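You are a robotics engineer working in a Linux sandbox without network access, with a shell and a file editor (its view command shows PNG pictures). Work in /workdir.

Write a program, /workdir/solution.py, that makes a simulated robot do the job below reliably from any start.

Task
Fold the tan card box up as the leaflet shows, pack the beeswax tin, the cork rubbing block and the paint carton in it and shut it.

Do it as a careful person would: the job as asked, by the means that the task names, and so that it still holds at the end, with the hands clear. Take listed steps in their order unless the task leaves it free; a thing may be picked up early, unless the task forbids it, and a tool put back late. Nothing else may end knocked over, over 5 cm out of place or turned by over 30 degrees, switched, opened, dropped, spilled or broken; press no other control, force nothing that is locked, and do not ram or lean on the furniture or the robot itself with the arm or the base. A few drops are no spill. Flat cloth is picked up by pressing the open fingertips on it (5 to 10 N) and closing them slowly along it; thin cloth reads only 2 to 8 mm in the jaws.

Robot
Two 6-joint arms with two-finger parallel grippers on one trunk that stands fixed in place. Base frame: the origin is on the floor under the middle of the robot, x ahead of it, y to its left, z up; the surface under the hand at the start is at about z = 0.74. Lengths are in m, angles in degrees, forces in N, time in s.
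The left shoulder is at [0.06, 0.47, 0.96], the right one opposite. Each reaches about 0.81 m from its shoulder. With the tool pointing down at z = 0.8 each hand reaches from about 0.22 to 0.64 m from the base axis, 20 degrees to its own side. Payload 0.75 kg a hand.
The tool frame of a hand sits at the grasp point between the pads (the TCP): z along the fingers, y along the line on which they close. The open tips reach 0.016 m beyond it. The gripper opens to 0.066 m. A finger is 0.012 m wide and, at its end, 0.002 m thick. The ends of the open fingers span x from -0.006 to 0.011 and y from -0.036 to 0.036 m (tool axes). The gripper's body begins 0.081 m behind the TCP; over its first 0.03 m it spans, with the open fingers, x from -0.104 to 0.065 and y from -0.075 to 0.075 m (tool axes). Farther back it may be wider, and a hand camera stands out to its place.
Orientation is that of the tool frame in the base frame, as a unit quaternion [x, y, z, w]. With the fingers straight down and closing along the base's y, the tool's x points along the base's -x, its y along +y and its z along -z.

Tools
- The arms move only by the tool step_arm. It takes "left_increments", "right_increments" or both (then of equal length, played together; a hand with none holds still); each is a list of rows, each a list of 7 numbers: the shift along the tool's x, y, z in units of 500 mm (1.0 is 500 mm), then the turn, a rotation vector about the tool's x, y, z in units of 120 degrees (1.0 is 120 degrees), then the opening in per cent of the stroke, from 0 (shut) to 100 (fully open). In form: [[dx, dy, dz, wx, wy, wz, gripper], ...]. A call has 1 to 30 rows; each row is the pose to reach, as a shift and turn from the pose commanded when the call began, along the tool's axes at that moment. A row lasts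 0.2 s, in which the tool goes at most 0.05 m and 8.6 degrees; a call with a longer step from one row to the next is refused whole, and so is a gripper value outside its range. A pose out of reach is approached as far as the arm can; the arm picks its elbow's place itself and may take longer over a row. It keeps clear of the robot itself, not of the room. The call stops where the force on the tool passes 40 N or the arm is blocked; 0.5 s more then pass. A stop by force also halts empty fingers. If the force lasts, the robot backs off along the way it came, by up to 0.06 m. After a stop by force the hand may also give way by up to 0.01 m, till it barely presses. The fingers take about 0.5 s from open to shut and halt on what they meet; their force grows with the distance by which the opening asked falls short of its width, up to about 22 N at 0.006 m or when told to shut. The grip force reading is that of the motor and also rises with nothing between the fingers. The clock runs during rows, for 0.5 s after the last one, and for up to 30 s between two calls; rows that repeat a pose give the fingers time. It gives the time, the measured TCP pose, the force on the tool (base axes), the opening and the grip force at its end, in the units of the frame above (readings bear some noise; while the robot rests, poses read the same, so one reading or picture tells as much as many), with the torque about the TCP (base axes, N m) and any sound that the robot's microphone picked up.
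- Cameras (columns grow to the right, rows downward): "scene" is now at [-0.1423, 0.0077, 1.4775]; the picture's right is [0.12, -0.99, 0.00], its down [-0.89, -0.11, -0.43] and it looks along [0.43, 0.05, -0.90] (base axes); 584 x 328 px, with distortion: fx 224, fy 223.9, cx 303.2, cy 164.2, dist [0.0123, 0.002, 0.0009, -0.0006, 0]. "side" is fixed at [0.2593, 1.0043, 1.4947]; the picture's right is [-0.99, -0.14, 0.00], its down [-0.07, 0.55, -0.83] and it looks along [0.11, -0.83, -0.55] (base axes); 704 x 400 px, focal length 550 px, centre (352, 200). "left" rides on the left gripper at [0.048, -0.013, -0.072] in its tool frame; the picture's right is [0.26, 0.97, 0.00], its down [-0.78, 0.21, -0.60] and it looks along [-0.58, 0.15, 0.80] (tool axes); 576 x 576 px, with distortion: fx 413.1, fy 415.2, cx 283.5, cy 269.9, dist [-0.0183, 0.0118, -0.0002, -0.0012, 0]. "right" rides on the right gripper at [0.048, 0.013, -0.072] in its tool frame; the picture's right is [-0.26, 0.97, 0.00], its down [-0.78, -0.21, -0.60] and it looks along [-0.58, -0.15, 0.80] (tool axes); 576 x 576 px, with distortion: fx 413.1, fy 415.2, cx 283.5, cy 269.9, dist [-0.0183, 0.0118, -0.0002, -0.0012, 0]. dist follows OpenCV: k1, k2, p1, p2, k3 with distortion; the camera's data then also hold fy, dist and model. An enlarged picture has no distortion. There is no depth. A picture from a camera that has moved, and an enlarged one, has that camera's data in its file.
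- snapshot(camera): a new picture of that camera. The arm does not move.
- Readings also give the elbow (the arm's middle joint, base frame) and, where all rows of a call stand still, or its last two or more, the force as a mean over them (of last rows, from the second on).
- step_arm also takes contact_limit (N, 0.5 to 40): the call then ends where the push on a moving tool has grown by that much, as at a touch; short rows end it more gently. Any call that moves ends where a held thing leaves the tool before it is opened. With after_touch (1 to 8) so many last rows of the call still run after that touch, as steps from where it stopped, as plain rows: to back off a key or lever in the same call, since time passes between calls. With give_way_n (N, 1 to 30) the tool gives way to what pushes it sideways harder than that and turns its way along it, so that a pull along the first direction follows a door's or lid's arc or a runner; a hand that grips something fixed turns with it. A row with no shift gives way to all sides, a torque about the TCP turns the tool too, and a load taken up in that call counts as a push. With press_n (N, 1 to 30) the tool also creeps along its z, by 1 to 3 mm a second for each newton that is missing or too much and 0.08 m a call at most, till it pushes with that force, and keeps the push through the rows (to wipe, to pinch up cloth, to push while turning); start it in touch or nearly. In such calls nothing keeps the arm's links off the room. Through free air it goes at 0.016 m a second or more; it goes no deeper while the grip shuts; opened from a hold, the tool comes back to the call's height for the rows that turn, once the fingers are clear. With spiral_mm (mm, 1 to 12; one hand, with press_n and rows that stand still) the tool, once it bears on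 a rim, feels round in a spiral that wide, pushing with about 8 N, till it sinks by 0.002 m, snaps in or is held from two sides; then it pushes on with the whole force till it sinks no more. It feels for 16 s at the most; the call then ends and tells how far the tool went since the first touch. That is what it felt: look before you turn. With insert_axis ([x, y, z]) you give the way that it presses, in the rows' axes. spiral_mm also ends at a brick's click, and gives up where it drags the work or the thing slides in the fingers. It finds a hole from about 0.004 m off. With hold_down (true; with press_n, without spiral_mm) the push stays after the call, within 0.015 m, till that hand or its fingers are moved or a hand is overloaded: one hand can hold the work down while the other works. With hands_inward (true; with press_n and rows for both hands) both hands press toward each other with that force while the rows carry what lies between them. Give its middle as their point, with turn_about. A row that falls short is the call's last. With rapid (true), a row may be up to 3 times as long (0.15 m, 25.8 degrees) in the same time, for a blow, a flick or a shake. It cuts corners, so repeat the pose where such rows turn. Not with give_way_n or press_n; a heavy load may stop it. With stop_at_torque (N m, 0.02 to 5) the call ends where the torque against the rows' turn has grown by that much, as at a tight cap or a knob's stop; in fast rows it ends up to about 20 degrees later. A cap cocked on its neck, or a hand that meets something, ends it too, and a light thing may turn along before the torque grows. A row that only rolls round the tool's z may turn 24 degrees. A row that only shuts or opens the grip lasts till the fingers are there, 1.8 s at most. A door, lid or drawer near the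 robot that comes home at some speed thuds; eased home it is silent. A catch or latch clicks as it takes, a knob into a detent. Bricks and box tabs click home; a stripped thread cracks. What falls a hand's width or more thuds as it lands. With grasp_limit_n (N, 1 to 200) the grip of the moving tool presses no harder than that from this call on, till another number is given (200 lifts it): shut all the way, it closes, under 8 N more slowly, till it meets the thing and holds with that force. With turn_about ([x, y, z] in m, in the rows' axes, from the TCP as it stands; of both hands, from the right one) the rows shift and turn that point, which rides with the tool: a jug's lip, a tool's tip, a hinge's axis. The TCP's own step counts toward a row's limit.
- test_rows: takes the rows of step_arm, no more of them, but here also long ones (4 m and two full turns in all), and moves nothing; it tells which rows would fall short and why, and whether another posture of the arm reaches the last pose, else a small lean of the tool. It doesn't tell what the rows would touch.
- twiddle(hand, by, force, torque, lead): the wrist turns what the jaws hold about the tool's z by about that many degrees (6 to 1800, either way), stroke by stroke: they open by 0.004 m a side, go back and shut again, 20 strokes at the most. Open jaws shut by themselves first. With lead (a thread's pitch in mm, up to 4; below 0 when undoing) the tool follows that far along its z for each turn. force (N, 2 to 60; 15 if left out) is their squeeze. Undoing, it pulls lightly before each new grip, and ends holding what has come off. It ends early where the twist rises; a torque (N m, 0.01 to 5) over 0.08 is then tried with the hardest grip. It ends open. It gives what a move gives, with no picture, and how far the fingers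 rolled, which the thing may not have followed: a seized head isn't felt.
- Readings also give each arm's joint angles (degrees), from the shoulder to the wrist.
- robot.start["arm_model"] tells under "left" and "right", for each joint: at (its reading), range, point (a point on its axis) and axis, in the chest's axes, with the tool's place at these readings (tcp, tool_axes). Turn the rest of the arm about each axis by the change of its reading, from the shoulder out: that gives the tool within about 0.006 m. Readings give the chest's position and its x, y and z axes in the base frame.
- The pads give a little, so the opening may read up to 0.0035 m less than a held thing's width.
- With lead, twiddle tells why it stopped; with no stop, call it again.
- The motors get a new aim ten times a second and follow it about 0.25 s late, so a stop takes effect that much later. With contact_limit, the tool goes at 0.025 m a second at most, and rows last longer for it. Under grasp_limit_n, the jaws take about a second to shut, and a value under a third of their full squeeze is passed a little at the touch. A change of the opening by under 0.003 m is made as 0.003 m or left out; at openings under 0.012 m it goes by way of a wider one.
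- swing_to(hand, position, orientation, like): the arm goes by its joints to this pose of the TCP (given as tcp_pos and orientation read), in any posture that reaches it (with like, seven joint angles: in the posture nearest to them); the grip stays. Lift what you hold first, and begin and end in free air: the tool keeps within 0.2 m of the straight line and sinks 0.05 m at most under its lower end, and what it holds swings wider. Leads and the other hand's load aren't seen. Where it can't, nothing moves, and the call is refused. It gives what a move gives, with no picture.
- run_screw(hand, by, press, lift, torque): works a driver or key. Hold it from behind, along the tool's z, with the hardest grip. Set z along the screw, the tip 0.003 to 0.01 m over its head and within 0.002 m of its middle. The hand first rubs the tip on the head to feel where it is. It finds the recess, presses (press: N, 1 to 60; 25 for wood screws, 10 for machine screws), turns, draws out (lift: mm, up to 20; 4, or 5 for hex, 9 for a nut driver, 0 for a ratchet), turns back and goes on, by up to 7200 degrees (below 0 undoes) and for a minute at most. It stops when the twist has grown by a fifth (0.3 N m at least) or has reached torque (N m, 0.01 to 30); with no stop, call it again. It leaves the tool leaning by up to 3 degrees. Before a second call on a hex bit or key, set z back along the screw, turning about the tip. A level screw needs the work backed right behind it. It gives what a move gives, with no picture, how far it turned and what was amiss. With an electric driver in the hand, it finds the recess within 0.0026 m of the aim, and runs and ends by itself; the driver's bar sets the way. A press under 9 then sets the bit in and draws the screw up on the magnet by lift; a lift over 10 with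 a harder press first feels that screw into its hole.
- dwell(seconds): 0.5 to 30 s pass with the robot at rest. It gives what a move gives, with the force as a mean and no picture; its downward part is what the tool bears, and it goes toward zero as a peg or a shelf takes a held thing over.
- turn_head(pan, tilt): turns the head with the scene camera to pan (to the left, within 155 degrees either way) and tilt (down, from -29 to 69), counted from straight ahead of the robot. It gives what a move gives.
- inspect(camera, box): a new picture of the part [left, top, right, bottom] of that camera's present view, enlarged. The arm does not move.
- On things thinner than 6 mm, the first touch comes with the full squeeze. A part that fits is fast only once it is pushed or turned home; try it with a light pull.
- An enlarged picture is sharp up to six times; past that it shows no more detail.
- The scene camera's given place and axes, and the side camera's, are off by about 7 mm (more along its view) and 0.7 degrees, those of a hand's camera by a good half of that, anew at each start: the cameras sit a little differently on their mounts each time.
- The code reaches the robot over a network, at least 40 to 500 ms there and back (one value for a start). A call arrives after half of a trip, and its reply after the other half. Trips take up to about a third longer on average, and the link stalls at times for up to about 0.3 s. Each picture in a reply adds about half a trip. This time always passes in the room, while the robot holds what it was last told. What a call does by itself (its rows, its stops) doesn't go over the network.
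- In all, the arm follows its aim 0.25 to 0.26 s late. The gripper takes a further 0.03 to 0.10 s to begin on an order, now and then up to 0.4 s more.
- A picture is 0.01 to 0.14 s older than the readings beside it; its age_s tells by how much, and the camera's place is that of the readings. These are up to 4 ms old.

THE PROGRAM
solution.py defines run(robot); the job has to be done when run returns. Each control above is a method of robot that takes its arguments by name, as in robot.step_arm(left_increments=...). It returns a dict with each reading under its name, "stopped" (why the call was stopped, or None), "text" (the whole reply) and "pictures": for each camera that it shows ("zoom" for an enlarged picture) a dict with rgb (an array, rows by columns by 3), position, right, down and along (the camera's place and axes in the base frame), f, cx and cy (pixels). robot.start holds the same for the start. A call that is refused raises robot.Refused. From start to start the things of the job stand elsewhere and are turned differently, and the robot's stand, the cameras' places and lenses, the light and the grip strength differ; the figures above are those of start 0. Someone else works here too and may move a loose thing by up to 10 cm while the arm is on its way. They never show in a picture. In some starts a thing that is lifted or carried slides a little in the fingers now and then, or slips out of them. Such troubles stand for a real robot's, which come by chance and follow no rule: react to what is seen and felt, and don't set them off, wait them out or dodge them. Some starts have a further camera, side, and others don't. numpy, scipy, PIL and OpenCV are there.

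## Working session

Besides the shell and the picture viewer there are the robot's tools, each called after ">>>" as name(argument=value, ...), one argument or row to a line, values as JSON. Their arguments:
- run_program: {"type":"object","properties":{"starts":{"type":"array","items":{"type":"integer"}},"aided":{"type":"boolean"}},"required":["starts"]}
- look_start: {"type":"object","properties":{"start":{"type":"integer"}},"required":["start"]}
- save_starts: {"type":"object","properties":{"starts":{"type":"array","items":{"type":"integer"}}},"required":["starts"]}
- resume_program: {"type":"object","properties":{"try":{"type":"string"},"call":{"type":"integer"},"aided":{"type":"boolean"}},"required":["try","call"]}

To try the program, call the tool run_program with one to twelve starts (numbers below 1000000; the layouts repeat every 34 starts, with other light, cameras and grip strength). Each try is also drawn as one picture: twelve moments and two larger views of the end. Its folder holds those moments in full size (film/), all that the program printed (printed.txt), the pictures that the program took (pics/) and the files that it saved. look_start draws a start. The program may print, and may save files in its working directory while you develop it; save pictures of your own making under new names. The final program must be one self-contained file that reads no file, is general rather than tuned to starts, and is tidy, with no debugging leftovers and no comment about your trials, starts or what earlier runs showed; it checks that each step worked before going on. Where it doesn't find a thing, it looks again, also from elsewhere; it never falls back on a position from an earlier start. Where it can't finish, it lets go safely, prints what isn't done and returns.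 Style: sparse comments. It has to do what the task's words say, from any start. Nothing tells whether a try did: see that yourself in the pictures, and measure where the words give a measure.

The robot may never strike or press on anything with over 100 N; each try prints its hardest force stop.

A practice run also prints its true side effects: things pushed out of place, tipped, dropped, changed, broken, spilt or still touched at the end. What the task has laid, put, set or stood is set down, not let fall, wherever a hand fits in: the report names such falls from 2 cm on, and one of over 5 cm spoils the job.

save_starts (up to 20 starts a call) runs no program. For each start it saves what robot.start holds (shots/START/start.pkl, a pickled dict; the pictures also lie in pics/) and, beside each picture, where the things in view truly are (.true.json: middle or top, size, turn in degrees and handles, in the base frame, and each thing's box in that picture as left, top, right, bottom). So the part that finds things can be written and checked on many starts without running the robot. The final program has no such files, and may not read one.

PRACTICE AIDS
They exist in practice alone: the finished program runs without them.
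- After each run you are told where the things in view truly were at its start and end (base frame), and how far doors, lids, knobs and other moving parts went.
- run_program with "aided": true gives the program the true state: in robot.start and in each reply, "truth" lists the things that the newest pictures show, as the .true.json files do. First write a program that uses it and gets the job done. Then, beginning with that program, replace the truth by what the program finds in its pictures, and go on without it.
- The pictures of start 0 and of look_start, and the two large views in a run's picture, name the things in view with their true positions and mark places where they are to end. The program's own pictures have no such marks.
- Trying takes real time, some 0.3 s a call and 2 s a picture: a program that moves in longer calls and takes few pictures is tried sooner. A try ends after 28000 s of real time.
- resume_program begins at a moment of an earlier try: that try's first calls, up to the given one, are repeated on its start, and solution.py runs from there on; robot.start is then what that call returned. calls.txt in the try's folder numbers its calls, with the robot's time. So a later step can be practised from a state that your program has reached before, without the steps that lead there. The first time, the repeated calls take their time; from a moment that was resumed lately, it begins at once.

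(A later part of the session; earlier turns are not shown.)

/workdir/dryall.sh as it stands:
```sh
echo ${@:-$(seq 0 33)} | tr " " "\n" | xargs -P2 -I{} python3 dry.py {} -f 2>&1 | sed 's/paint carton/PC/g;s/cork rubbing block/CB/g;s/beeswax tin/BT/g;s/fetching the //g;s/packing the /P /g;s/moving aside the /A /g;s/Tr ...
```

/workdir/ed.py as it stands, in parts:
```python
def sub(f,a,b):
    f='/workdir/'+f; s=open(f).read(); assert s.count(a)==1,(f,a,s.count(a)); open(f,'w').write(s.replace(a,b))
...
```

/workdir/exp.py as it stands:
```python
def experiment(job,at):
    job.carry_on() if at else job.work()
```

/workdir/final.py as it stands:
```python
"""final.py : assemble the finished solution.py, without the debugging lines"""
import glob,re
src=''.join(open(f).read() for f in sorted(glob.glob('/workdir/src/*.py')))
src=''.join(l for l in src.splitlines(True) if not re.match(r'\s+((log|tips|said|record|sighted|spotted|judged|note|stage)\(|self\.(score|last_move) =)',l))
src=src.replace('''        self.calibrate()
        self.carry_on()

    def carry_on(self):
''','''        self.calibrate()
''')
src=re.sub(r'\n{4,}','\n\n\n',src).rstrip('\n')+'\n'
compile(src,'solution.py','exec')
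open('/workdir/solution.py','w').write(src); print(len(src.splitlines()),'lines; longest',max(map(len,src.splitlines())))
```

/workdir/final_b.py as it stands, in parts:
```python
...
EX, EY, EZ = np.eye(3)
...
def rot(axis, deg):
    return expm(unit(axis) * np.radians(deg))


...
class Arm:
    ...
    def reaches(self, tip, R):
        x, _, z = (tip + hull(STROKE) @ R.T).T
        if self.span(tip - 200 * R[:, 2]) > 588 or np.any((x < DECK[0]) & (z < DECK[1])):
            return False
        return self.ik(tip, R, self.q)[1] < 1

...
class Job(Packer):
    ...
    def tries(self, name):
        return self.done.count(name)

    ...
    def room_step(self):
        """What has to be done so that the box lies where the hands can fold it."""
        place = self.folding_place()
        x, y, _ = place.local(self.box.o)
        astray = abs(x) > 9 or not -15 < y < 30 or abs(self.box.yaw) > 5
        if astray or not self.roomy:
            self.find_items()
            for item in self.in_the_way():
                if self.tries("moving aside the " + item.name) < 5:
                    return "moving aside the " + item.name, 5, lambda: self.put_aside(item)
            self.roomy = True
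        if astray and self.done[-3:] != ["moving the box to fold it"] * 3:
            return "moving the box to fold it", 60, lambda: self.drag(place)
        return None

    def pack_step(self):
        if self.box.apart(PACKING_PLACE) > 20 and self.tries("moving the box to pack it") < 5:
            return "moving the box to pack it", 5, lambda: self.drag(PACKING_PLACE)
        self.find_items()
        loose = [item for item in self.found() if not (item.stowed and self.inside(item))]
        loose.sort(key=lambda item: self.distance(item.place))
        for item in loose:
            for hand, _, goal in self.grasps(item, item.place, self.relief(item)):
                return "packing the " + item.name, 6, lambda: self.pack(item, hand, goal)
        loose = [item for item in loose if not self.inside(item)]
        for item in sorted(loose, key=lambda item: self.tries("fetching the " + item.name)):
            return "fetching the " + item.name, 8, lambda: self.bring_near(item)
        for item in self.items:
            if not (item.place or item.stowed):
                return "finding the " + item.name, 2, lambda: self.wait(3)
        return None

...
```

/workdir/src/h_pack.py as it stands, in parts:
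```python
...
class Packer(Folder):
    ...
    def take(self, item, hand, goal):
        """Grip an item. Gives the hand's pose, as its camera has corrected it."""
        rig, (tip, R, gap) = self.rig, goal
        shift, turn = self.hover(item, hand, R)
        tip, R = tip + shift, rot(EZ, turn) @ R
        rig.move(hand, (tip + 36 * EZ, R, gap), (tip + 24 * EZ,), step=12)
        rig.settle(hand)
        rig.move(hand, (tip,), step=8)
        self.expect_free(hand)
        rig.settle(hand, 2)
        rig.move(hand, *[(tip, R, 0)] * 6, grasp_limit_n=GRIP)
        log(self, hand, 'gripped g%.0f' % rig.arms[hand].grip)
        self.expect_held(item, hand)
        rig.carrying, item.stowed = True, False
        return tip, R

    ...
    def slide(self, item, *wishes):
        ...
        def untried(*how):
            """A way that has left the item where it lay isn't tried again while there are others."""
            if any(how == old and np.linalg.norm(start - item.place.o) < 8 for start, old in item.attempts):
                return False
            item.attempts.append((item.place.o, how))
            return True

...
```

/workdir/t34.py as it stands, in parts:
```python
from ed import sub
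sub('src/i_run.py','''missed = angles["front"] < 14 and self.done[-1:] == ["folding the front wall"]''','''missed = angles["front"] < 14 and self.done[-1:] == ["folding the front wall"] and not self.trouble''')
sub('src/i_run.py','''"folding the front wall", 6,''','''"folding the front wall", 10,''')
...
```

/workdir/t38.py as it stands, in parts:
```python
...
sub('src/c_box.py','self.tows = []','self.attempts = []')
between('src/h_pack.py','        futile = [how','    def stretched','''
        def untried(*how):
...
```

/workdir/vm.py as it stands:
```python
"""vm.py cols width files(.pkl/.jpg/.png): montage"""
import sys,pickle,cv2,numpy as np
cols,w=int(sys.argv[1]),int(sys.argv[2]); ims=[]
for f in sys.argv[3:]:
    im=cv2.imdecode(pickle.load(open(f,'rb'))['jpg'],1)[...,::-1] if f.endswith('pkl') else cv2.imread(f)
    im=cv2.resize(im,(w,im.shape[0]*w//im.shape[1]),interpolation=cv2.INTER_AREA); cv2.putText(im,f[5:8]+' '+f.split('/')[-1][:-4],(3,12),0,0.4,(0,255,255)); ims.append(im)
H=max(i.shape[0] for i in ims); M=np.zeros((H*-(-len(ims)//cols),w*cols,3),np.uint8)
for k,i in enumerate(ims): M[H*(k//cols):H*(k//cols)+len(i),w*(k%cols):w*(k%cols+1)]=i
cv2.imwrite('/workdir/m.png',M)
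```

```bash
cd /workdir; cat > t39.py <<'EOF'
from ed import sub
sub('src/i_run.py','"fetching the " + item.name, 8,','"fetching the " + item.name, 14,')
sub('src/i_run.py','''self.tries("moving aside the " + item.name) < 5:''','''self.tries("moving aside the " + item.name) < 7:''')
sub('src/i_run.py','''"moving aside the " + item.name, 5,''','''"moving aside the " + item.name, 7,''')
sub('src/h_pack.py','''        tip, R = tip + shift, rot(EZ, turn) @ R
''','''        tip, turned = tip + shift, rot(EZ, turn) @ R
        R = turned if abs(turn) > 8 or rig.arms[hand].reaches(tip, turned) else R
''')
sub('src/h_pack.py','"""A way that has left the item where it lay isn\'t tried again while there are others."""','"""A way that has left the item where it lay is passed over while there are others."""')
EOF
python3 t39.py; python3 build.py exp.py; timeout 50 bash dryall.sh 13 4; python3 final.py; cp solution.py final_c.py; diff final_b.py solution.py
```

```text
13 E | oving the box to fold it': 2,'seating the front wall': 2}
4 E | oving the box to fold it': 2,'seating the front wall': 2}
1721 lines; longest 120
320c320
<         self.tows = []
---
>         self.attempts = []
1403c1403,1404
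<         tip, R = tip + shift, rot(EZ, turn) @ R
---
>         tip, turned = tip + shift, rot(EZ, turn) @ R
>         R = turned if abs(turn) > 8 or rig.arms[hand].reaches(tip, turned) else R
1441c1442,1449
<         futile = [how for start, how in item.tows if np.linalg.norm(start - item.place.o) < 5]
---
> 
>         def untried(*how):
>             """A way that has left the item where it lay is passed over while there are others."""
>             if any(how == old and np.linalg.norm(start - item.place.o) < 8 for start, old in item.attempts):
>                 return False
>             item.attempts.append((item.place.o, how))
>             return True
> 
1444,1446c1452,1454
<                 for towing in self.towings(item, item.place, way[-1].o - way[0].o, heights):
<                     if towing[:2] not in futile:
<                         item.tows.append((item.place.o, towing[:2]))
---
>                 shift = way[-1].o - way[0].o
>                 for towing in self.towings(item, item.place, shift, heights):
>                     if untried(*towing[:2], item.rough * round(np.degrees(np.arctan2(shift[1], shift[0])) / 30)):
1451c1459
<                     if all(stops):
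---
>                     if all(stops) and untried(hand, round(look / 30)):
1453c1461
<         item.tows = []
---
>         item.attempts = []
1644,1645c1652,1653
<                 if self.tries("moving aside the " + item.name) < 5:
<                     return "moving aside the " + item.name, 5, lambda: self.put_aside(item)
---
>                 if self.tries("moving aside the " + item.name) < 7:
>                     return "moving aside the " + item.name, 7, lambda: self.put_aside(item)
1662c1670
<             return "fetching the " + item.name, 8, lambda: self.bring_near(item)
---
>             return "fetching the " + item.name, 14, lambda: self.bring_near(item)
```

>>> run_program(
  starts=[2087,2042,2050,2056,2066],
)

```text
start 2087: the program ran to its end; ended at 1196 s after 538 calls; force stops 0; side effects: none; picture: runs/116_start2087/film.png
truly, at the start (base frame, m): tan card box middle [0.312, 0.097, 0.741], turned -172.0 degrees; beeswax tin middle [0.608, 0.234, 0.75], turned 35.0 degrees; tan card box inside top [0.312, 0.095, 0.743], turned -172.0 degrees; cork rubbing block middle [0.536, 0.008, 0.75], turned -74.0 degrees; paint carton middle [0.453, 0.323, 0.75], turned -46.0 degrees; tan card box back wall middle [0.327, -0.013, 0.741], turned to -0.0 degrees (shut 90.0, open 0.0); tan card box lid middle [0.341, -0.118, 0.741], turned to 0.0 degrees (shut 90.0, open 0.0); tan card box left back ear middle [0.442, 0.003, 0.741], turned to 0.0 degrees (shut 90.0, open 0.0); tan card box left lid wing middle [0.447, -0.107, 0.741], turned to 0.0 degrees (shut 90.0, open 0.0); tan card box right back ear middle [0.212, -0.029, 0.741], turned to 0.0 degrees (shut 90.0, open 0.0); tan card box right lid wing middle [0.237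, -0.136, 0.741], turned to 0.0 degrees (shut 90.0, open 0.0); tan card box left front ear middle [0.411, 0.224, 0.741], turned to -0.0 degrees (shut 90.0, open 0.0); tan card box inner wall middle [0.289, 0.262, 0.741], turned to -0.0 degrees (shut 90.0, open 0.0); tan card box wall top middle [0.293, 0.235, 0.741], turned to -0.0 degrees (shut 90.0, open 0.0); tan card box lid flap middle [0.355, -0.219, 0.741], turned to 0.0 degrees (shut 90.0, open 0.0); tan card box front wall middle [0.296, 0.207, 0.741], turned to -0.0 degrees (shut 90.0, open 0.0)
truly, at the end (base frame, m): tan card box middle [0.333, 0.013, 0.741], turned -180.0 degrees; beeswax tin middle [0.288, 0.015, 0.753], turned 38.0 degrees; tan card box inside top [0.333, 0.011, 0.743], turned -180.0 degrees; cork rubbing block middle [0.368, -0.02, 0.753], turned 0.0 degrees; paint carton middle [0.366, 0.04, 0.753], turned 0.0 degrees; tapered walnut key middle [0.532, 0.461, 0.757], turned -90.0 degrees; tapered walnut key middle [0.532, 0.503, 0.757], turned -90.0 degrees; tapered walnut key middle [0.532, 0.545, 0.757], turned -90.0 degrees; pin rest middle [0.532, 0.545, 0.747], turned -90.0 degrees; walnut treadle bar middle [0.532, 0.587, 0.756], turned -90.0 degrees; tan card box wall top middle [0.332, 0.096, 0.791], turned to 83.8 degrees (shut 90.0, open 0.0); tan card box front wall middle [0.332, 0.1, 0.766], turned to 89.4 degrees (shut 90.0, open 0.0); brass pivot pin middle [0.529, 0.629, 0.756], turned -90.0 degrees; tan card box inner wall middle [0.332, 0.092, 0.767], turned to 95.3 degrees (shut 90.0, open 0.0); tan card box lid flap middle [0.332, 0.088, 0.772], turned to 87.6 degrees (shut 90.0, open 0.0); tan card box right front ear middle [0.27, 0.096, 0.766], turned to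 89.6 degrees (shut 90.0, open 0.0)
truly, parts that move: tan card box back wall turns from 90 (shut) to 0 (open) degrees: -0 at the start, -0.3 to 90.6 on the way, 90.5 at the end; tan card box lid turns from 90 (shut) to 0 (open) degrees: 0 at the start, -2.4 to 92 on the way, 92 at the end; tan card box left back ear turns from 90 (shut) to 0 (open) degrees: 0 at the start, -27.9 to 150.5 on the way, 92.6 at the end; tan card box left lid wing turns from 90 (shut) to 0 (open) degrees: 0 at the start, 0 to 159 on the way, 94.7 at the end; tan card box right back ear turns from 90 (shut) to 0 (open) degrees: 0 at the start, -35.1 to 146.5 on the way, 92.5 at the end; tan card box right lid wing turns from 90 (shut) to 0 (open) degrees: 0 at the start, 0 to 150.2 on the way, 89.4 at the end; tan card box left front ear turns from 90 (shut) to 0 (open) degrees: -0 at the start, -27.9 to 147.5 on the way, 89.6 at the end; tan card box inner wall turns from 90 (shut) to 0 (open) degrees: -0 at the start, -0.1 to 109.2 on the way, 95.3 at the end
Trouble in fetching the cork rubbing block: the left hand can't reach [590.   5. 755.]
The box is folded, packed and shut.

start 2042: the program ran to its end; ended at 1115 s after 556 calls; force stops 0; side effects: none; picture: runs/116_start2042/film.png
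truly, at the start (base frame, m): tan card box middle [0.374, -0.095, 0.741], turned -173.0 degrees; beeswax tin middle [0.59, -0.138, 0.75], turned 132.0 degrees; tan card box inside top [0.374, -0.097, 0.743], turned -173.0 degrees; cork rubbing block middle [0.596, 0.057, 0.75], turned 106.0 degrees; paint carton middle [0.486, 0.2, 0.75], turned 155.0 degrees; tan card box inner wall middle [0.355, 0.07, 0.741], turned to -0.0 degrees (shut 90.0, open 0.0); tan card box wall top middle [0.358, 0.043, 0.741], turned to -0.0 degrees (shut 90.0, open 0.0); tan card box front wall middle [0.361, 0.015, 0.741], turned to -0.0 degrees (shut 90.0, open 0.0); tan card box left front ear middle [0.476, 0.03, 0.741], turned to -0.0 degrees (shut 90.0, open 0.0); tan card box back wall middle [0.387, -0.206, 0.741], turned to -0.0 degrees (shut 90.0, open 0.0); tan card box right front ear middle [0.246, 0.003, 0.741], turned to -0.0 degrees (shut 90.0, open 0.0); tan card box right back ear middle [0.271, -0.219, 0.741], turned to 0.0 degrees (shut 90.0, open 0.0); tan card box lid middle [0.399, -0.311, 0.741], turned to -0.0 degrees (shut 90.0, open 0.0); tan card box left back ear middle [0.502, -0.192, 0.741], turned to 0.0 degrees (shut 90.0, open 0.0); tan card box right side middle [0.259, -0.109, 0.741], turned to 0.0 degrees (shut 90.0, open 0.0); tan card box right lid wing middle [0.294, -0.326, 0.741], turned to 0.0 degrees (shut 90.0, open 0.0)
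truly, at the end (base frame, m): tan card box middle [0.337, 0.018, 0.741], turned -173.0 degrees; beeswax tin middle [0.293, 0.016, 0.753], turned 100.0 degrees; tan card box inside top [0.338, 0.016, 0.743], turned -173.0 degrees; cork rubbing block middle [0.375, -0.009, 0.753], turned -175.0 degrees; paint carton middle [0.367, 0.051, 0.753], turned -174.0 degrees; tapered walnut key middle [0.532, 0.411, 0.757], turned -90.0 degrees; tapered walnut key middle [0.532, 0.453, 0.757], turned -90.0 degrees; tapered walnut key middle [0.532, 0.495, 0.757], turned -90.0 degrees; pin rest middle [0.532, 0.495, 0.747], turned -90.0 degrees; walnut treadle bar middle [0.532, 0.537, 0.756], turned -90.0 degrees; tan card box wall top middle [0.328, 0.101, 0.791], turned to 82.3 degrees (shut 90.0, open 0.0); tan card box front wall middle [0.328, 0.104, 0.766], turned to 89.5 degrees (shut 90.0, open 0.0); tan card box left front ear middle [0.39, 0.108, 0.766], turned to 89.6 degrees (shut 90.0, open 0.0); tan card box inner wall middle [0.328, 0.097, 0.767], turned to 96.8 degrees (shut 90.0, open 0.0); tan card box lid flap middle [0.329, 0.093, 0.773], turned to 87.8 degrees (shut 90.0, open 0.0); tan card box right front ear middle [0.266, 0.094, 0.766], turned to 89.6 degrees (shut 90.0, open 0.0)
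truly, parts that move: tan card box inner wall turns from 90 (shut) to 0 (open) degrees: -0 at the start, -0.5 to 110.5 on the way, 96.8 at the end; tan card box wall top turns from 90 (shut) to 0 (open) degrees: -0 at the start, -0 to 98 on the way, 82.3 at the end; tan card box front wall turns from 90 (shut) to 0 (open) degrees: -0 at the start, -0.2 to 90.6 on the way, 89.5 at the end; tan card box left front ear turns from 90 (shut) to 0 (open) degrees: -0 at the start, -29.1 to 146.6 on the way, 89.6 at the end; tan card box back wall turns from 90 (shut) to 0 (open) degrees: -0 at the start, -0.3 to 90.5 on the way, 90.5 at the end; tan card box right front ear turns from 90 (shut) to 0 (open) degrees: -0 at the start, -44.5 to 143.6 on the way, 89.6 at the end; tan card box right back ear turns from 90 (shut) to 0 (open) degrees: 0 at the start, -44.4 to 147.9 on the way, 90 at the end; tan card box lid turns from 90 (shut) to 0 (open) degrees: -0 at the start, -1.6 to 91.8 on the way, 91.8 at the end
The box is folded, packed and shut.

start 2050: the program ran to its end; ended at 1153 s after 532 calls; force stops 0; side effects: none; picture: runs/116_start2050/film.png
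truly, at the start (base frame, m): tan card box middle [0.315, -0.008, 0.741], turned -166.0 degrees; beeswax tin middle [0.619, 0.262, 0.75], turned 56.0 degrees; tan card box inside top [0.315, -0.01, 0.743], turned -166.0 degrees; cork rubbing block middle [0.493, 0.173, 0.75], turned -143.0 degrees; paint carton middle [0.581, 0.012, 0.75], turned 80.0 degrees; tapered walnut key middle [0.532, 0.461, 0.757], turned -90.0 degrees; tan card box back wall middle [0.342, -0.116, 0.741], turned to -0.0 degrees (shut 90.0, open 0.0); tan card box right back ear middle [0.23, -0.144, 0.741], turned to 0.0 degrees (shut 90.0, open 0.0); tan card box right side middle [0.202, -0.037, 0.741], turned to 0.0 degrees (shut 90.0, open 0.0); tapered walnut key middle [0.532, 0.503, 0.757], turned -90.0 degrees; tan card box lid middle [0.369, -0.219, 0.741], turned to 0.0 degrees (shut 90.0, open 0.0); tan card box right lid wing middle [0.267, -0.248, 0.741], turned to 0.0 degrees (shut 90.0, open 0.0); tan card box left back ear middle [0.455, -0.087, 0.741], turned to 0.0 degrees (shut 90.0, open 0.0); tan card box front wall middle [0.287, 0.1, 0.741], turned to -0.0 degrees (shut 90.0, open 0.0); tapered walnut key middle [0.532, 0.545, 0.757], turned -90.0 degrees; tan card box left side middle [0.427, 0.021, 0.741], turned to 0.0 degrees (shut 90.0, open 0.0)
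truly, at the end (base frame, m): tan card box middle [0.333, 0.012, 0.741], turned -178.0 degrees; beeswax tin middle [0.291, 0.01, 0.753], turned 80.0 degrees; tan card box inside top [0.333, 0.011, 0.743], turned -178.0 degrees; cork rubbing block middle [0.371, -0.018, 0.753], turned 2.0 degrees; paint carton middle [0.372, 0.042, 0.753], turned -176.0 degrees; tapered walnut key middle [0.532, 0.461, 0.757], turned -90.0 degrees; tapered walnut key middle [0.532, 0.503, 0.757], turned -90.0 degrees; tapered walnut key middle [0.532, 0.545, 0.757], turned -90.0 degrees; pin rest middle [0.532, 0.545, 0.747], turned -90.0 degrees; tan card box wall top middle [0.33, 0.096, 0.791], turned to 83.4 degrees (shut 90.0, open 0.0); walnut treadle bar middle [0.532, 0.587, 0.756], turned -90.0 degrees; tan card box front wall middle [0.33, 0.099, 0.766], turned to 89.4 degrees (shut 90.0, open 0.0); tan card box inner wall middle [0.33, 0.092, 0.767], turned to 95.7 degrees (shut 90.0, open 0.0); tan card box lid flap middle [0.33, 0.087, 0.772], turned to 87.6 degrees (shut 90.0, open 0.0); tan card box left front ear middle [0.392, 0.098, 0.766], turned to 89.6 degrees (shut 90.0, open 0.0); brass pivot pin middle [0.529, 0.629, 0.756], turned -90.0 degrees
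truly, parts that move: tan card box back wall turns from 90 (shut) to 0 (open) degrees: -0 at the start, -0.2 to 90.5 on the way, 90.5 at the end; tan card box right back ear turns from 90 (shut) to 0 (open) degrees: 0 at the start, -27.9 to 145.8 on the way, 89.8 at the end; tan card box right side turns from 90 (shut) to 0 (open) degrees: 0 at the start, 0 to 146.4 on the way, 89.5 at the end; tan card box lid turns from 90 (shut) to 0 (open) degrees: 0 at the start, -2.1 to 91.9 on the way, 91.9 at the end; tan card box right lid wing turns from 90 (shut) to 0 (open) degrees: 0 at the start, 0 to 150.2 on the way, 89.5 at the end; tan card box left back ear turns from 90 (shut) to 0 (open) degrees: 0 at the start, -28 to 149.5 on the way, 89.8 at the end; tan card box front wall turns from 90 (shut) to 0 (open) degrees: -0 at the start, -0.2 to 90.6 on the way, 89.4 at the end; tan card box left side turns from 90 (shut) to 0 (open) degrees: 0 at the start, 0 to 146.8 on the way, 89.5 at the end
Trouble in packing the paint carton: stopped in row 6 (left hand): the held thing left the tool
The box is folded, packed and shut.

start 2056: the program ran to its end; ended at 1147 s after 588 calls; force stops 0; side effects: none; picture: runs/116_start2056/film.png
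truly, at the start (base frame, m): tan card box middle [0.336, -0.095, 0.741], turned -179.0 degrees; beeswax tin middle [0.524, -0.339, 0.75], turned 95.0 degrees; tan card box inside top [0.336, -0.096, 0.743], turned -179.0 degrees; cork rubbing block middle [0.53, -0.12, 0.75], turned -95.0 degrees; paint carton middle [0.579, 0.116, 0.75], turned 10.0 degrees; tan card box inner wall middle [0.335, 0.072, 0.741], turned to -0.0 degrees (shut 90.0, open 0.0); tan card box wall top middle [0.335, 0.045, 0.741], turned to -0.0 degrees (shut 90.0, open 0.0); tan card box front wall middle [0.335, 0.017, 0.741], turned to -0.0 degrees (shut 90.0, open 0.0); tan card box left front ear middle [0.451, 0.019, 0.741], turned to -0.0 degrees (shut 90.0, open 0.0); tan card box right front ear middle [0.219, 0.017, 0.741], turned to -0.0 degrees (shut 90.0, open 0.0); tan card box left lid wing middle [0.444, -0.314, 0.741], turned to 0.0 degrees (shut 90.0, open 0.0); tan card box lid middle [0.338, -0.312, 0.741], turned to 0.0 degrees (shut 90.0, open 0.0); tan card box lid flap middle [0.339, -0.413, 0.741], turned to 0.0 degrees (shut 90.0, open 0.0); tan card box left side middle [0.452, -0.094, 0.741], turned to 0.0 degrees (shut 90.0, open 0.0); tan card box right side middle [0.22, -0.096, 0.741], turned to 0.0 degrees (shut 90.0, open 0.0); tan card box left back ear middle [0.453, -0.204, 0.741], turned to 0.0 degrees (shut 90.0, open 0.0)
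truly, at the end (base frame, m): tan card box middle [0.32, 0.006, 0.741], turned 180.0 degrees; beeswax tin middle [0.277, 0.006, 0.753], turned 36.0 degrees; tan card box inside top [0.32, 0.005, 0.743], turned 180.0 degrees; cork rubbing block middle [0.356, -0.027, 0.753], turned -179.0 degrees; paint carton middle [0.355, 0.032, 0.753], turned 0.0 degrees; tapered walnut key middle [0.532, 0.395, 0.757], turned -90.0 degrees; brass pivot pin middle [0.529, 0.479, 0.756], turned -90.0 degrees; tapered walnut key middle [0.532, 0.353, 0.757], turned -90.0 degrees; walnut treadle bar middle [0.532, 0.437, 0.756], turned -90.0 degrees; pin rest middle [0.532, 0.395, 0.747], turned -90.0 degrees; tapered walnut key middle [0.532, 0.311, 0.757], turned -90.0 degrees; tan card box wall top middle [0.32, 0.09, 0.791], turned to 83.6 degrees (shut 90.0, open 0.0); tan card box front wall middle [0.32, 0.093, 0.766], turned to 89.4 degrees (shut 90.0, open 0.0); tan card box back wall middle [0.32, -0.081, 0.766], turned to 87.3 degrees (shut 90.0, open 0.0); tan card box inner wall middle [0.32, 0.086, 0.767], turned to 95.5 degrees (shut 90.0, open 0.0); tan card box lid flap middle [0.32, 0.082, 0.774], turned to 88.0 degrees (shut 90.0, open 0.0)
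truly, parts that move: tan card box inner wall turns from 90 (shut) to 0 (open) degrees: -0 at the start, -0 to 110.3 on the way, 95.5 at the end; tan card box wall top turns from 90 (shut) to 0 (open) degrees: -0 at the start, -0 to 97.6 on the way, 83.6 at the end; tan card box front wall turns from 90 (shut) to 0 (open) degrees: -0 at the start, -0.2 to 90.6 on the way, 89.4 at the end; tan card box left front ear turns from 90 (shut) to 0 (open) degrees: -0 at the start, -31.1 to 149.4 on the way, 89.6 at the end; tan card box right front ear turns from 90 (shut) to 0 (open) degrees: -0 at the start, -44.9 to 144.1 on the way, 89.6 at the end; tan card box left lid wing turns from 90 (shut) to 0 (open) degrees: 0 at the start, 0 to 158.7 on the way, 94.4 at the end; tan card box lid turns from 90 (shut) to 0 (open) degrees: 0 at the start, -0.2 to 91.8 on the way, 91.4 at the end; tan card box lid flap turns from 90 (shut) to 0 (open) degrees: 0 at the start, 0 to 132.5 on the way, 88 at the end
The box is folded, packed and shut.

start 2066: the program ran to its end; ended at 1238 s after 560 calls; force stops 0; side effects: none; picture: runs/116_start2066/film.png
truly, at the start (base frame, m): tan card box middle [0.313, 0.027, 0.741], turned -168.0 degrees; beeswax tin middle [0.568, -0.14, 0.75], turned 32.0 degrees; tan card box inside top [0.314, 0.025, 0.743], turned -168.0 degrees; cork rubbing block middle [0.505, 0.021, 0.75], turned -80.0 degrees; paint carton middle [0.562, 0.135, 0.75], turned -38.0 degrees; tan card box left front ear middle [0.403, 0.161, 0.741], turned to -0.0 degrees (shut 90.0, open 0.0); tan card box back wall middle [0.337, -0.082, 0.741], turned to -0.0 degrees (shut 90.0, open 0.0); tan card box lid middle [0.36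, -0.186, 0.741], turned to 0.0 degrees (shut 90.0, open 0.0); tan card box inner wall middle [0.278, 0.189, 0.741], turned to -0.0 degrees (shut 90.0, open 0.0); tan card box wall top middle [0.284, 0.163, 0.741], turned to -0.0 degrees (shut 90.0, open 0.0); tan card box right back ear middle [0.224, -0.106, 0.741], turned to 0.0 degrees (shut 90.0, open 0.0); tan card box right lid wing middle [0.257, -0.211, 0.741], turned to 0.0 degrees (shut 90.0, open 0.0); tan card box front wall middle [0.29, 0.135, 0.741], turned to -0.0 degrees (shut 90.0, open 0.0); tan card box left back ear middle [0.45, -0.057, 0.741], turned to 0.0 degrees (shut 90.0, open 0.0); tan card box left lid wing middle [0.464, -0.166, 0.741], turned to 0.0 degrees (shut 90.0, open 0.0); tan card box left side middle [0.427, 0.051, 0.741], turned to 0.0 degrees (shut 90.0, open 0.0)
truly, at the end (base frame, m): tan card box middle [0.324, 0.009, 0.741], turned 179.0 degrees; beeswax tin middle [0.28, 0.008, 0.753], turned -6.0 degrees; tan card box inside top [0.324, 0.007, 0.743], turned 179.0 degrees; cork rubbing block middle [0.36, -0.026, 0.753], turned 0.0 degrees; paint carton middle [0.359, 0.037, 0.753], turned -1.0 degrees; tapered walnut key middle [0.532, 0.411, 0.757], turned -90.0 degrees; tapered walnut key middle [0.532, 0.453, 0.757], turned -90.0 degrees; tapered walnut key middle [0.532, 0.495, 0.757], turned -90.0 degrees; pin rest middle [0.532, 0.495, 0.747], turned -90.0 degrees; walnut treadle bar middle [0.532, 0.537, 0.756], turned -90.0 degrees; brass pivot pin middle [0.529, 0.579, 0.756], turned -90.0 degrees; tan card box wall top middle [0.325, 0.092, 0.791], turned to 84.3 degrees (shut 90.0, open 0.0); tan card box front wall middle [0.325, 0.095, 0.766], turned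 to 89.4 degrees (shut 90.0, open 0.0); tan card box lid flap middle [0.325, 0.084, 0.774], turned to 88.0 degrees (shut 90.0, open 0.0); tan card box inner wall middle [0.325, 0.088, 0.767], turned to 94.9 degrees (shut 90.0, open 0.0); tan card box right front ear middle [0.263, 0.093, 0.766], turned to 89.6 degrees (shut 90.0, open 0.0)
truly, parts that move: tan card box left front ear turns from 90 (shut) to 0 (open) degrees: -0 at the start, -24.6 to 144 on the way, 89.6 at the end; tan card box back wall turns from 90 (shut) to 0 (open) degrees: -0 at the start, -0.3 to 90.5 on the way, 90.5 at the end; tan card box lid turns from 90 (shut) to 0 (open) degrees: 0 at the start, -2.4 to 91.8 on the way, 91.4 at the end; tan card box inner wall turns from 90 (shut) to 0 (open) degrees: -0 at the start, -0 to 111.3 on the way, 94.9 at the end; tan card box wall top turns from 90 (shut) to 0 (open) degrees: -0 at the start, -0 to 97.6 on the way, 84.3 at the end; tan card box right back ear turns from 90 (shut) to 0 (open) degrees: 0 at the start, -36 to 145.2 on the way, 89.7 at the end; tan card box right lid wing turns from 90 (shut) to 0 (open) degrees: 0 at the start, 0 to 153.7 on the way, 91.6 at the end; tan card box front wall turns from 90 (shut) to 0 (open) degrees: -0 at the start, -0.2 to 90.7 on the way, 89.4 at the end
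The box is folded, packed and shut.
```

>>> run_program(
  starts=[2044,2052,2060,2067,2073],
)

```text
start 2044: the program ran to its end; ended at 1176 s after 557 calls; force stops 0; side effects: none; picture: runs/117_start2044/film.png
truly, at the start (base frame, m): tan card box middle [0.326, 0.027, 0.741], turned -175.0 degrees; beeswax tin middle [0.567, -0.113, 0.75], turned -142.0 degrees; tan card box inside top [0.326, 0.026, 0.743], turned -175.0 degrees; cork rubbing block middle [0.519, 0.007, 0.75], turned 99.0 degrees; paint carton middle [0.542, 0.131, 0.75], turned 9.0 degrees; tan card box back wall middle [0.335, -0.084, 0.741], turned to -0.0 degrees (shut 90.0, open 0.0); tan card box lid middle [0.344, -0.189, 0.741], turned to 0.0 degrees (shut 90.0, open 0.0); tan card box right back ear middle [0.219, -0.093, 0.741], turned to 0.0 degrees (shut 90.0, open 0.0); tan card box inner wall middle [0.312, 0.193, 0.741], turned to -0.0 degrees (shut 90.0, open 0.0); tan card box left back ear middle [0.45, -0.073, 0.741], turned to 0.0 degrees (shut 90.0, open 0.0); tan card box wall top middle [0.314, 0.166, 0.741], turned to -0.0 degrees (shut 90.0, open 0.0); tan card box front wall middle [0.317, 0.138, 0.741], turned to -0.0 degrees (shut 90.0, open 0.0); tan card box right lid wing middle [0.238, -0.201, 0.741], turned to 0.0 degrees (shut 90.0, open 0.0); tan card box left lid wing middle [0.45, -0.184, 0.741], turned to 0.0 degrees (shut 90.0, open 0.0); tan card box left front ear middle [0.432, 0.149, 0.741], turned to -0.0 degrees (shut 90.0, open 0.0); tan card box right side middle [0.21, 0.018, 0.741], turned to 0.0 degrees (shut 90.0, open 0.0)
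truly, at the end (base frame, m): tan card box middle [0.321, 0.009, 0.741], turned -179.0 degrees; beeswax tin middle [0.275, 0.008, 0.753], turned -179.0 degrees; tan card box inside top [0.321, 0.008, 0.743], turned -179.0 degrees; cork rubbing block middle [0.356, -0.023, 0.753], turned -180.0 degrees; paint carton middle [0.354, 0.038, 0.753], turned 1.0 degrees; tapered walnut key middle [0.532, 0.411, 0.757], turned -90.0 degrees; tapered walnut key middle [0.532, 0.453, 0.757], turned -90.0 degrees; tapered walnut key middle [0.532, 0.495, 0.757], turned -90.0 degrees; pin rest middle [0.532, 0.495, 0.747], turned -90.0 degrees; walnut treadle bar middle [0.532, 0.537, 0.756], turned -90.0 degrees; brass pivot pin middle [0.529, 0.579, 0.756], turned -90.0 degrees; tan card box wall top middle [0.32, 0.093, 0.791], turned to 83.6 degrees (shut 90.0, open 0.0); tan card box front wall middle [0.32, 0.096, 0.766], turned to 89.4 degrees (shut 90.0, open 0.0); tan card box inner wall middle [0.32, 0.089, 0.767], turned to 95.5 degrees (shut 90.0, open 0.0); tan card box lid flap middle [0.32, 0.084, 0.774], turned to 87.9 degrees (shut 90.0, open 0.0); tan card box right front ear middle [0.258, 0.092, 0.766], turned to 89.6 degrees (shut 90.0, open 0.0)
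truly, parts that move: tan card box back wall turns from 90 (shut) to 0 (open) degrees: -0 at the start, -0.3 to 90.5 on the way, 90.5 at the end; tan card box lid turns from 90 (shut) to 0 (open) degrees: 0 at the start, -0.9 to 91.8 on the way, 91.5 at the end; tan card box right back ear turns from 90 (shut) to 0 (open) degrees: 0 at the start, -38.3 to 145.5 on the way, 90 at the end; tan card box inner wall turns from 90 (shut) to 0 (open) degrees: -0 at the start, -0 to 110.1 on the way, 95.5 at the end; tan card box left back ear turns from 90 (shut) to 0 (open) degrees: 0 at the start, -27.9 to 148.6 on the way, 90 at the end; tan card box wall top turns from 90 (shut) to 0 (open) degrees: -0 at the start, -0 to 97.6 on the way, 83.6 at the end; tan card box front wall turns from 90 (shut) to 0 (open) degrees: -0 at the start, -0.2 to 90.6 on the way, 89.4 at the end; tan card box right lid wing turns from 90 (shut) to 0 (open) degrees: 0 at the start, 0 to 152.7 on the way, 90.9 at the end
The box is folded, packed and shut.

start 2052: the program ran to its end; ended at 1135 s after 543 calls; force stops 0; side effects: none; picture: runs/117_start2052/film.png
truly, at the start (base frame, m): tan card box middle [0.353, -0.076, 0.741], turned -168.0 degrees; beeswax tin middle [0.578, -0.116, 0.75], turned 103.0 degrees; tan card box inside top [0.353, -0.077, 0.743], turned -168.0 degrees; cork rubbing block middle [0.568, 0.001, 0.75], turned 168.0 degrees; paint carton middle [0.567, 0.122, 0.75], turned 33.0 degrees; tan card box back wall middle [0.376, -0.184, 0.741], turned to -0.0 degrees (shut 90.0, open 0.0); tan card box right back ear middle [0.263, -0.209, 0.741], turned to 0.0 degrees (shut 90.0, open 0.0); tan card box right side middle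 [0.239, -0.1, 0.741], turned to 0.0 degrees (shut 90.0, open 0.0); tan card box lid middle [0.399, -0.288, 0.741], turned to 0.0 degrees (shut 90.0, open 0.0); tan card box inner wall middle [0.317, 0.087, 0.741], turned to -0.0 degrees (shut 90.0, open 0.0); tan card box wall top middle [0.323, 0.06, 0.741], turned to -0.0 degrees (shut 90.0, open 0.0); tan card box right lid wing middle [0.296, -0.314, 0.741], turned to 0.0 degrees (shut 90.0, open 0.0); tan card box front wall middle [0.329, 0.033, 0.741], turned to -0.0 degrees (shut 90.0, open 0.0); tan card box left back ear middle [0.49, -0.159, 0.741], turned to 0.0 degrees (shut 90.0, open 0.0); tan card box right front ear middle [0.215, 0.009, 0.741], turned to -0.0 degrees (shut 90.0, open 0.0); tan card box left side middle [0.466, -0.051, 0.741], turned to 0.0 degrees (shut 90.0, open 0.0)
truly, at the end (base frame, m): tan card box middle [0.327, 0.007, 0.741], turned 179.0 degrees; beeswax tin middle [0.285, 0.006, 0.753], turned 65.0 degrees; tan card box inside top [0.327, 0.006, 0.743], turned 179.0 degrees; cork rubbing block middle [0.362, -0.027, 0.753], turned 179.0 degrees; paint carton middle [0.361, 0.033, 0.753], turned -1.0 degrees; tapered walnut key middle [0.582, 0.403, 0.757], turned -90.0 degrees; tapered walnut key middle [0.582, 0.361, 0.757], turned -90.0 degrees; tapered walnut key middle [0.582, 0.445, 0.757], turned -90.0 degrees; tan card box wall top middle [0.329, 0.091, 0.791], turned to 83.3 degrees (shut 90.0, open 0.0); pin rest middle [0.582, 0.445, 0.747], turned -90.0 degrees; walnut treadle bar middle [0.582, 0.487, 0.756], turned -90.0 degrees; brass pivot pin middle [0.579, 0.529, 0.756], turned -90.0 degrees; tan card box front wall middle [0.329, 0.094, 0.766], turned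 to 89.4 degrees (shut 90.0, open 0.0); tan card box right front ear middle [0.266, 0.092, 0.766], turned to 89.6 degrees (shut 90.0, open 0.0); tan card box lid flap middle [0.329, 0.082, 0.774], turned to 88.0 degrees (shut 90.0, open 0.0); tan card box inner wall middle [0.329, 0.087, 0.767], turned to 95.8 degrees (shut 90.0, open 0.0)
truly, parts that move: tan card box back wall turns from 90 (shut) to 0 (open) degrees: -0 at the start, -0.3 to 90.5 on the way, 90.5 at the end; tan card box right back ear turns from 90 (shut) to 0 (open) degrees: 0 at the start, -37.1 to 149.2 on the way, 90 at the end; tan card box right side turns from 90 (shut) to 0 (open) degrees: 0 at the start, 0 to 148.8 on the way, 89.5 at the end; tan card box lid turns from 90 (shut) to 0 (open) degrees: 0 at the start, -0.5 to 91.8 on the way, 91.4 at the end; tan card box inner wall turns from 90 (shut) to 0 (open) degrees: -0 at the start, -0 to 111.4 on the way, 95.8 at the end; tan card box wall top turns from 90 (shut) to 0 (open) degrees: -0 at the start, -0 to 97.5 on the way, 83.3 at the end; tan card box right lid wing turns from 90 (shut) to 0 (open) degrees: 0 at the start, 0 to 152.3 on the way, 90.7 at the end; tan card box front wall turns from 90 (shut) to 0 (open) degrees: -0 at the start, -0.2 to 90.6 on the way, 89.4 at the end
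The box is folded, packed and shut.

start 2060: the program ran to its end; ended at 1123 s after 553 calls; force stops 0; side effects: none; picture: runs/117_start2060/film.png
truly, at the start (base frame, m): tan card box middle [0.348, -0.057, 0.741], turned 166.0 degrees; beeswax tin middle [0.594, 0.024, 0.75], turned 148.0 degrees; tan card box inside top [0.348, -0.059, 0.743], turned 166.0 degrees; cork rubbing block middle [0.55, -0.195, 0.75], turned 53.0 degrees; paint carton middle [0.52, 0.179, 0.75], turned -169.0 degrees; tan card box inner wall middle [0.387, 0.105, 0.741], turned to -0.0 degrees (shut 90.0, open 0.0); tan card box wall top middle [0.38, 0.078, 0.741], turned to -0.0 degrees (shut 90.0, open 0.0); tan card box front wall middle [0.374, 0.051, 0.741], turned to -0.0 degrees (shut 90.0, open 0.0); tan card box right front ear middle [0.261, 0.079, 0.741], turned to -0.0 degrees (shut 90.0, open 0.0); tan card box left front ear middle [0.487, 0.025, 0.741], turned to -0.0 degrees (shut 90.0, open 0.0); tan card box left lid wing middle [0.4, -0.297, 0.741], turned to 0.0 degrees (shut 90.0, open 0.0); tan card box left back ear middle [0.435, -0.192, 0.741], turned to 0.0 degrees (shut 90.0, open 0.0); tan card box lid middle [0.297, -0.269, 0.741], turned to 0.0 degrees (shut 90.0, open 0.0); tan card box back wall middle [0.322, -0.166, 0.741], turned to -0.0 degrees (shut 90.0, open 0.0); tan card box lid flap middle [0.274, -0.367, 0.741], turned to 0.0 degrees (shut 90.0, open 0.0); tan card box right side middle [0.235, -0.03, 0.741], turned to 0.0 degrees (shut 90.0, open 0.0)
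truly, at the end (base frame, m): tan card box middle [0.334, 0.016, 0.741], turned -180.0 degrees; beeswax tin middle [0.291, 0.015, 0.753], turned -170.0 degrees; tan card box inside top [0.334, 0.015, 0.743], turned -180.0 degrees; cork rubbing block middle [0.367, -0.018, 0.753], turned -2.0 degrees; paint carton middle [0.368, 0.042, 0.753], turned -179.0 degrees; tapered walnut key middle [0.532, 0.403, 0.757], turned -90.0 degrees; tapered walnut key middle [0.532, 0.445, 0.757], turned -90.0 degrees; tapered walnut key middle [0.532, 0.361, 0.757], turned -90.0 degrees; pin rest middle [0.532, 0.445, 0.747], turned -90.0 degrees; walnut treadle bar middle [0.532, 0.487, 0.756], turned -90.0 degrees; brass pivot pin middle [0.529, 0.529, 0.756], turned -90.0 degrees; tan card box wall top middle [0.334, 0.1, 0.791], turned to 84.1 degrees (shut 90.0, open 0.0); tan card box front wall middle [0.334, 0.103, 0.766], turned to 89.4 degrees (shut 90.0, open 0.0); tan card box right front ear middle [0.271, 0.099, 0.766], turned to 89.6 degrees (shut 90.0, open 0.0); tan card box inner wall middle [0.334, 0.096, 0.767], turned to 95.0 degrees (shut 90.0, open 0.0); tan card box lid flap middle [0.334, 0.091, 0.774], turned to 87.9 degrees (shut 90.0, open 0.0)
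truly, parts that move: tan card box inner wall turns from 90 (shut) to 0 (open) degrees: -0 at the start, -0 to 110.4 on the way, 95 at the end; tan card box wall top turns from 90 (shut) to 0 (open) degrees: -0 at the start, -0 to 97.8 on the way, 84.1 at the end; tan card box front wall turns from 90 (shut) to 0 (open) degrees: -0 at the start, -0.2 to 90.6 on the way, 89.4 at the end; tan card box right front ear turns from 90 (shut) to 0 (open) degrees: -0 at the start, -32 to 145.9 on the way, 89.6 at the end; tan card box left front ear turns from 90 (shut) to 0 (open) degrees: -0 at the start, -29 to 148.5 on the way, 89.6 at the end; tan card box left lid wing turns from 90 (shut) to 0 (open) degrees: 0 at the start, 0 to 158.7 on the way, 94.4 at the end; tan card box left back ear turns from 90 (shut) to 0 (open) degrees: 0 at the start, -29 to 149.1 on the way, 90 at the end; tan card box lid turns from 90 (shut) to 0 (open) degrees: 0 at the start, -2.8 to 91.8 on the way, 91.5 at the end
The box is folded, packed and shut.

start 2067: the program ran to its end; ended at 1205 s after 556 calls; force stops 0; side effects: none; picture: runs/117_start2067/film.png
truly, at the start (base frame, m): tan card box middle [0.338, -0.063, 0.741], turned 174.0 degrees; beeswax tin middle [0.558, -0.153, 0.75], turned 82.0 degrees; tan card box inside top [0.338, -0.064, 0.743], turned 174.0 degrees; cork rubbing block middle [0.538, 0.134, 0.75], turned 6.0 degrees; paint carton middle [0.43, 0.197, 0.75], turned -50.0 degrees; tan card box back wall middle [0.326, -0.173, 0.741], turned to -0.0 degrees (shut 90.0, open 0.0); tan card box left back ear middle [0.442, -0.185, 0.741], turned to 0.0 degrees (shut 90.0, open 0.0); tan card box right back ear middle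 [0.211, -0.161, 0.741], turned to 0.0 degrees (shut 90.0, open 0.0); tan card box left side middle [0.453, -0.075, 0.741], turned to 0.0 degrees (shut 90.0, open 0.0); tan card box right side middle [0.222, -0.05, 0.741], turned to 0.0 degrees (shut 90.0, open 0.0); tan card box lid middle [0.315, -0.279, 0.741], turned to 0.0 degrees (shut 90.0, open 0.0); tan card box inner wall middle [0.355, 0.103, 0.741], turned to -0.0 degrees (shut 90.0, open 0.0); tan card box wall top middle [0.352, 0.076, 0.741], turned to -0.0 degrees (shut 90.0, open 0.0); tan card box front wall middle [0.349, 0.048, 0.741], turned to -0.0 degrees (shut 90.0, open 0.0); tan card box left lid wing middle [0.42, -0.293, 0.741], turned to 0.0 degrees (shut 90.0, open 0.0); tan card box right front ear middle [0.234, 0.061, 0.741], turned to -0.0 degrees (shut 90.0, open 0.0)
truly, at the end (base frame, m): tan card box middle [0.325, 0.01, 0.741], turned 179.0 degrees; beeswax tin middle [0.279, 0.01, 0.753], turned 42.0 degrees; tan card box inside top [0.325, 0.008, 0.743], turned 179.0 degrees; cork rubbing block middle [0.359, -0.024, 0.753], turned 0.0 degrees; paint carton middle [0.358, 0.036, 0.753], turned -1.0 degrees; tapered walnut key middle [0.532, 0.411, 0.757], turned -90.0 degrees; tapered walnut key middle [0.532, 0.453, 0.757], turned -90.0 degrees; tapered walnut key middle [0.532, 0.495, 0.757], turned -90.0 degrees; pin rest middle [0.532, 0.495, 0.747], turned -90.0 degrees; walnut treadle bar middle [0.532, 0.537, 0.756], turned -90.0 degrees; brass pivot pin middle [0.529, 0.579, 0.756], turned -90.0 degrees; tan card box wall top middle [0.326, 0.093, 0.791], turned to 83.2 degrees (shut 90.0, open 0.0); tan card box front wall middle [0.326, 0.097, 0.766], turned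 to 89.5 degrees (shut 90.0, open 0.0); tan card box right front ear middle [0.263, 0.094, 0.766], turned to 89.6 degrees (shut 90.0, open 0.0); tan card box inner wall middle [0.326, 0.089, 0.767], turned to 95.9 degrees (shut 90.0, open 0.0); tan card box lid flap middle [0.325, 0.085, 0.774], turned to 88.0 degrees (shut 90.0, open 0.0)
truly, parts that move: tan card box back wall turns from 90 (shut) to 0 (open) degrees: -0 at the start, -0.2 to 90.5 on the way, 90.5 at the end; tan card box left back ear turns from 90 (shut) to 0 (open) degrees: 0 at the start, -31.3 to 148.6 on the way, 90 at the end; tan card box right back ear turns from 90 (shut) to 0 (open) degrees: 0 at the start, -14.5 to 146.7 on the way, 90 at the end; tan card box left side turns from 90 (shut) to 0 (open) degrees: 0 at the start, 0 to 147.5 on the way, 89.5 at the end; tan card box right side turns from 90 (shut) to 0 (open) degrees: 0 at the start, 0 to 141.5 on the way, 89.5 at the end; tan card box lid turns from 90 (shut) to 0 (open) degrees: 0 at the start, -0.2 to 91.9 on the way, 91.5 at the end; tan card box inner wall turns from 90 (shut) to 0 (open) degrees: -0 at the start, -0 to 109.9 on the way, 95.9 at the end; tan card box wall top turns from 90 (shut) to 0 (open) degrees: -0 at the start, -0 to 97.4 on the way, 83.2 at the end
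The box is folded, packed and shut.

start 2073: the program ran to its end; ended at 1134 s after 580 calls; force stops 0; side effects: none; picture: runs/117_start2073/film.png
truly, at the start (base frame, m): tan card box middle [0.365, -0.023, 0.741], turned -169.0 degrees; beeswax tin middle [0.573, -0.066, 0.75], turned -72.0 degrees; tan card box inside top [0.365, -0.025, 0.743], turned -169.0 degrees; cork rubbing block middle [0.646, 0.108, 0.75], turned -64.0 degrees; paint carton middle [0.554, 0.177, 0.75], turned 59.0 degrees; tan card box back wall middle [0.386, -0.132, 0.741], turned to -0.0 degrees (shut 90.0, open 0.0); tan card box lid middle [0.407, -0.236, 0.741], turned to 0.0 degrees (shut 90.0, open 0.0); tan card box left back ear middle [0.5, -0.109, 0.741], turned to 0.0 degrees (shut 90.0, open 0.0); tan card box right back ear middle [0.272, -0.155, 0.741], turned to 0.0 degrees (shut 90.0, open 0.0); tan card box left lid wing middle [0.512, -0.219, 0.741], turned to 0.0 degrees (shut 90.0, open 0.0); tan card box right lid wing middle [0.304, -0.26, 0.741], turned to 0.0 degrees (shut 90.0, open 0.0); tan card box left side middle [0.478, 0.0, 0.741], turned to 0.0 degrees (shut 90.0, open 0.0); tan card box right side middle [0.251, -0.046, 0.741], turned to 0.0 degrees (shut 90.0, open 0.0); tan card box lid flap middle [0.427, -0.336, 0.741], turned to -0.0 degrees (shut 90.0, open 0.0); tan card box inner wall middle [0.332, 0.14, 0.741], turned to -0.0 degrees (shut 90.0, open 0.0); tan card box wall top middle [0.337, 0.113, 0.741], turned to -0.0 degrees (shut 90.0, open 0.0)
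truly, at the end (base frame, m): tan card box middle [0.328, 0.015, 0.741], turned -180.0 degrees; beeswax tin middle [0.285, 0.015, 0.753], turned -111.0 degrees; tan card box inside top [0.328, 0.014, 0.743], turned -180.0 degrees; cork rubbing block middle [0.364, -0.017, 0.753], turned 0.0 degrees; paint carton middle [0.363, 0.04, 0.753], turned 0.0 degrees; tapered walnut key middle [0.582, 0.461, 0.757], turned -90.0 degrees; tapered walnut key middle [0.582, 0.503, 0.757], turned -90.0 degrees; tan card box wall top middle [0.328, 0.099, 0.791], turned to 83.2 degrees (shut 90.0, open 0.0); tan card box front wall middle [0.328, 0.102, 0.766], turned to 89.5 degrees (shut 90.0, open 0.0); tapered walnut key middle [0.582, 0.545, 0.757], turned -90.0 degrees; tan card box inner wall middle [0.328, 0.095, 0.767], turned to 95.9 degrees (shut 90.0, open 0.0); tan card box lid flap middle [0.328, 0.09, 0.774], turned to 88.0 degrees (shut 90.0, open 0.0); tan card box right front ear middle [0.265, 0.098, 0.766], turned to 89.6 degrees (shut 90.0, open 0.0); tan card box left front ear middle [0.39, 0.099, 0.766], turned to 89.6 degrees (shut 90.0, open 0.0); pin rest middle [0.582, 0.545, 0.747], turned -90.0 degrees; tan card box back wall middle [0.328, -0.072, 0.766], turned to 87.3 degrees (shut 90.0, open 0.0)
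truly, parts that move: tan card box back wall turns from 90 (shut) to 0 (open) degrees: -0 at the start, -0.3 to 90.5 on the way, 87.3 at the end; tan card box lid turns from 90 (shut) to 0 (open) degrees: 0 at the start, -2 to 91.8 on the way, 91.5 at the end; tan card box left back ear turns from 90 (shut) to 0 (open) degrees: 0 at the start, -35.5 to 148.3 on the way, 90 at the end; tan card box right back ear turns from 90 (shut) to 0 (open) degrees: 0 at the start, -46.5 to 148 on the way, 90 at the end; tan card box left lid wing turns from 90 (shut) to 0 (open) degrees: 0 at the start, 0 to 163.4 on the way, 97.3 at the end; tan card box right lid wing turns from 90 (shut) to 0 (open) degrees: 0 at the start, 0 to 152.4 on the way, 90.8 at the end; tan card box left side turns from 90 (shut) to 0 (open) degrees: 0 at the start, 0 to 148.5 on the way, 89.5 at the end; tan card box right side turns from 90 (shut) to 0 (open) degrees: 0 at the start, 0 to 151.2 on the way, 89.7 at the end
The box is folded, packed and shut.
```

```bash
cd /workdir; python3 vm.py 4 400 $(for d in runs/116_* runs/117_*; do ls $d/pics/*zoom.png | tail -1; done); cmp solution.py final_c.py && cmp solution.py runs/117_start2073/solution.py && echo same; grep -nE "open\(|pickle|truth|note\(|log\(|STATE" solution.py
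```

```text
same
```

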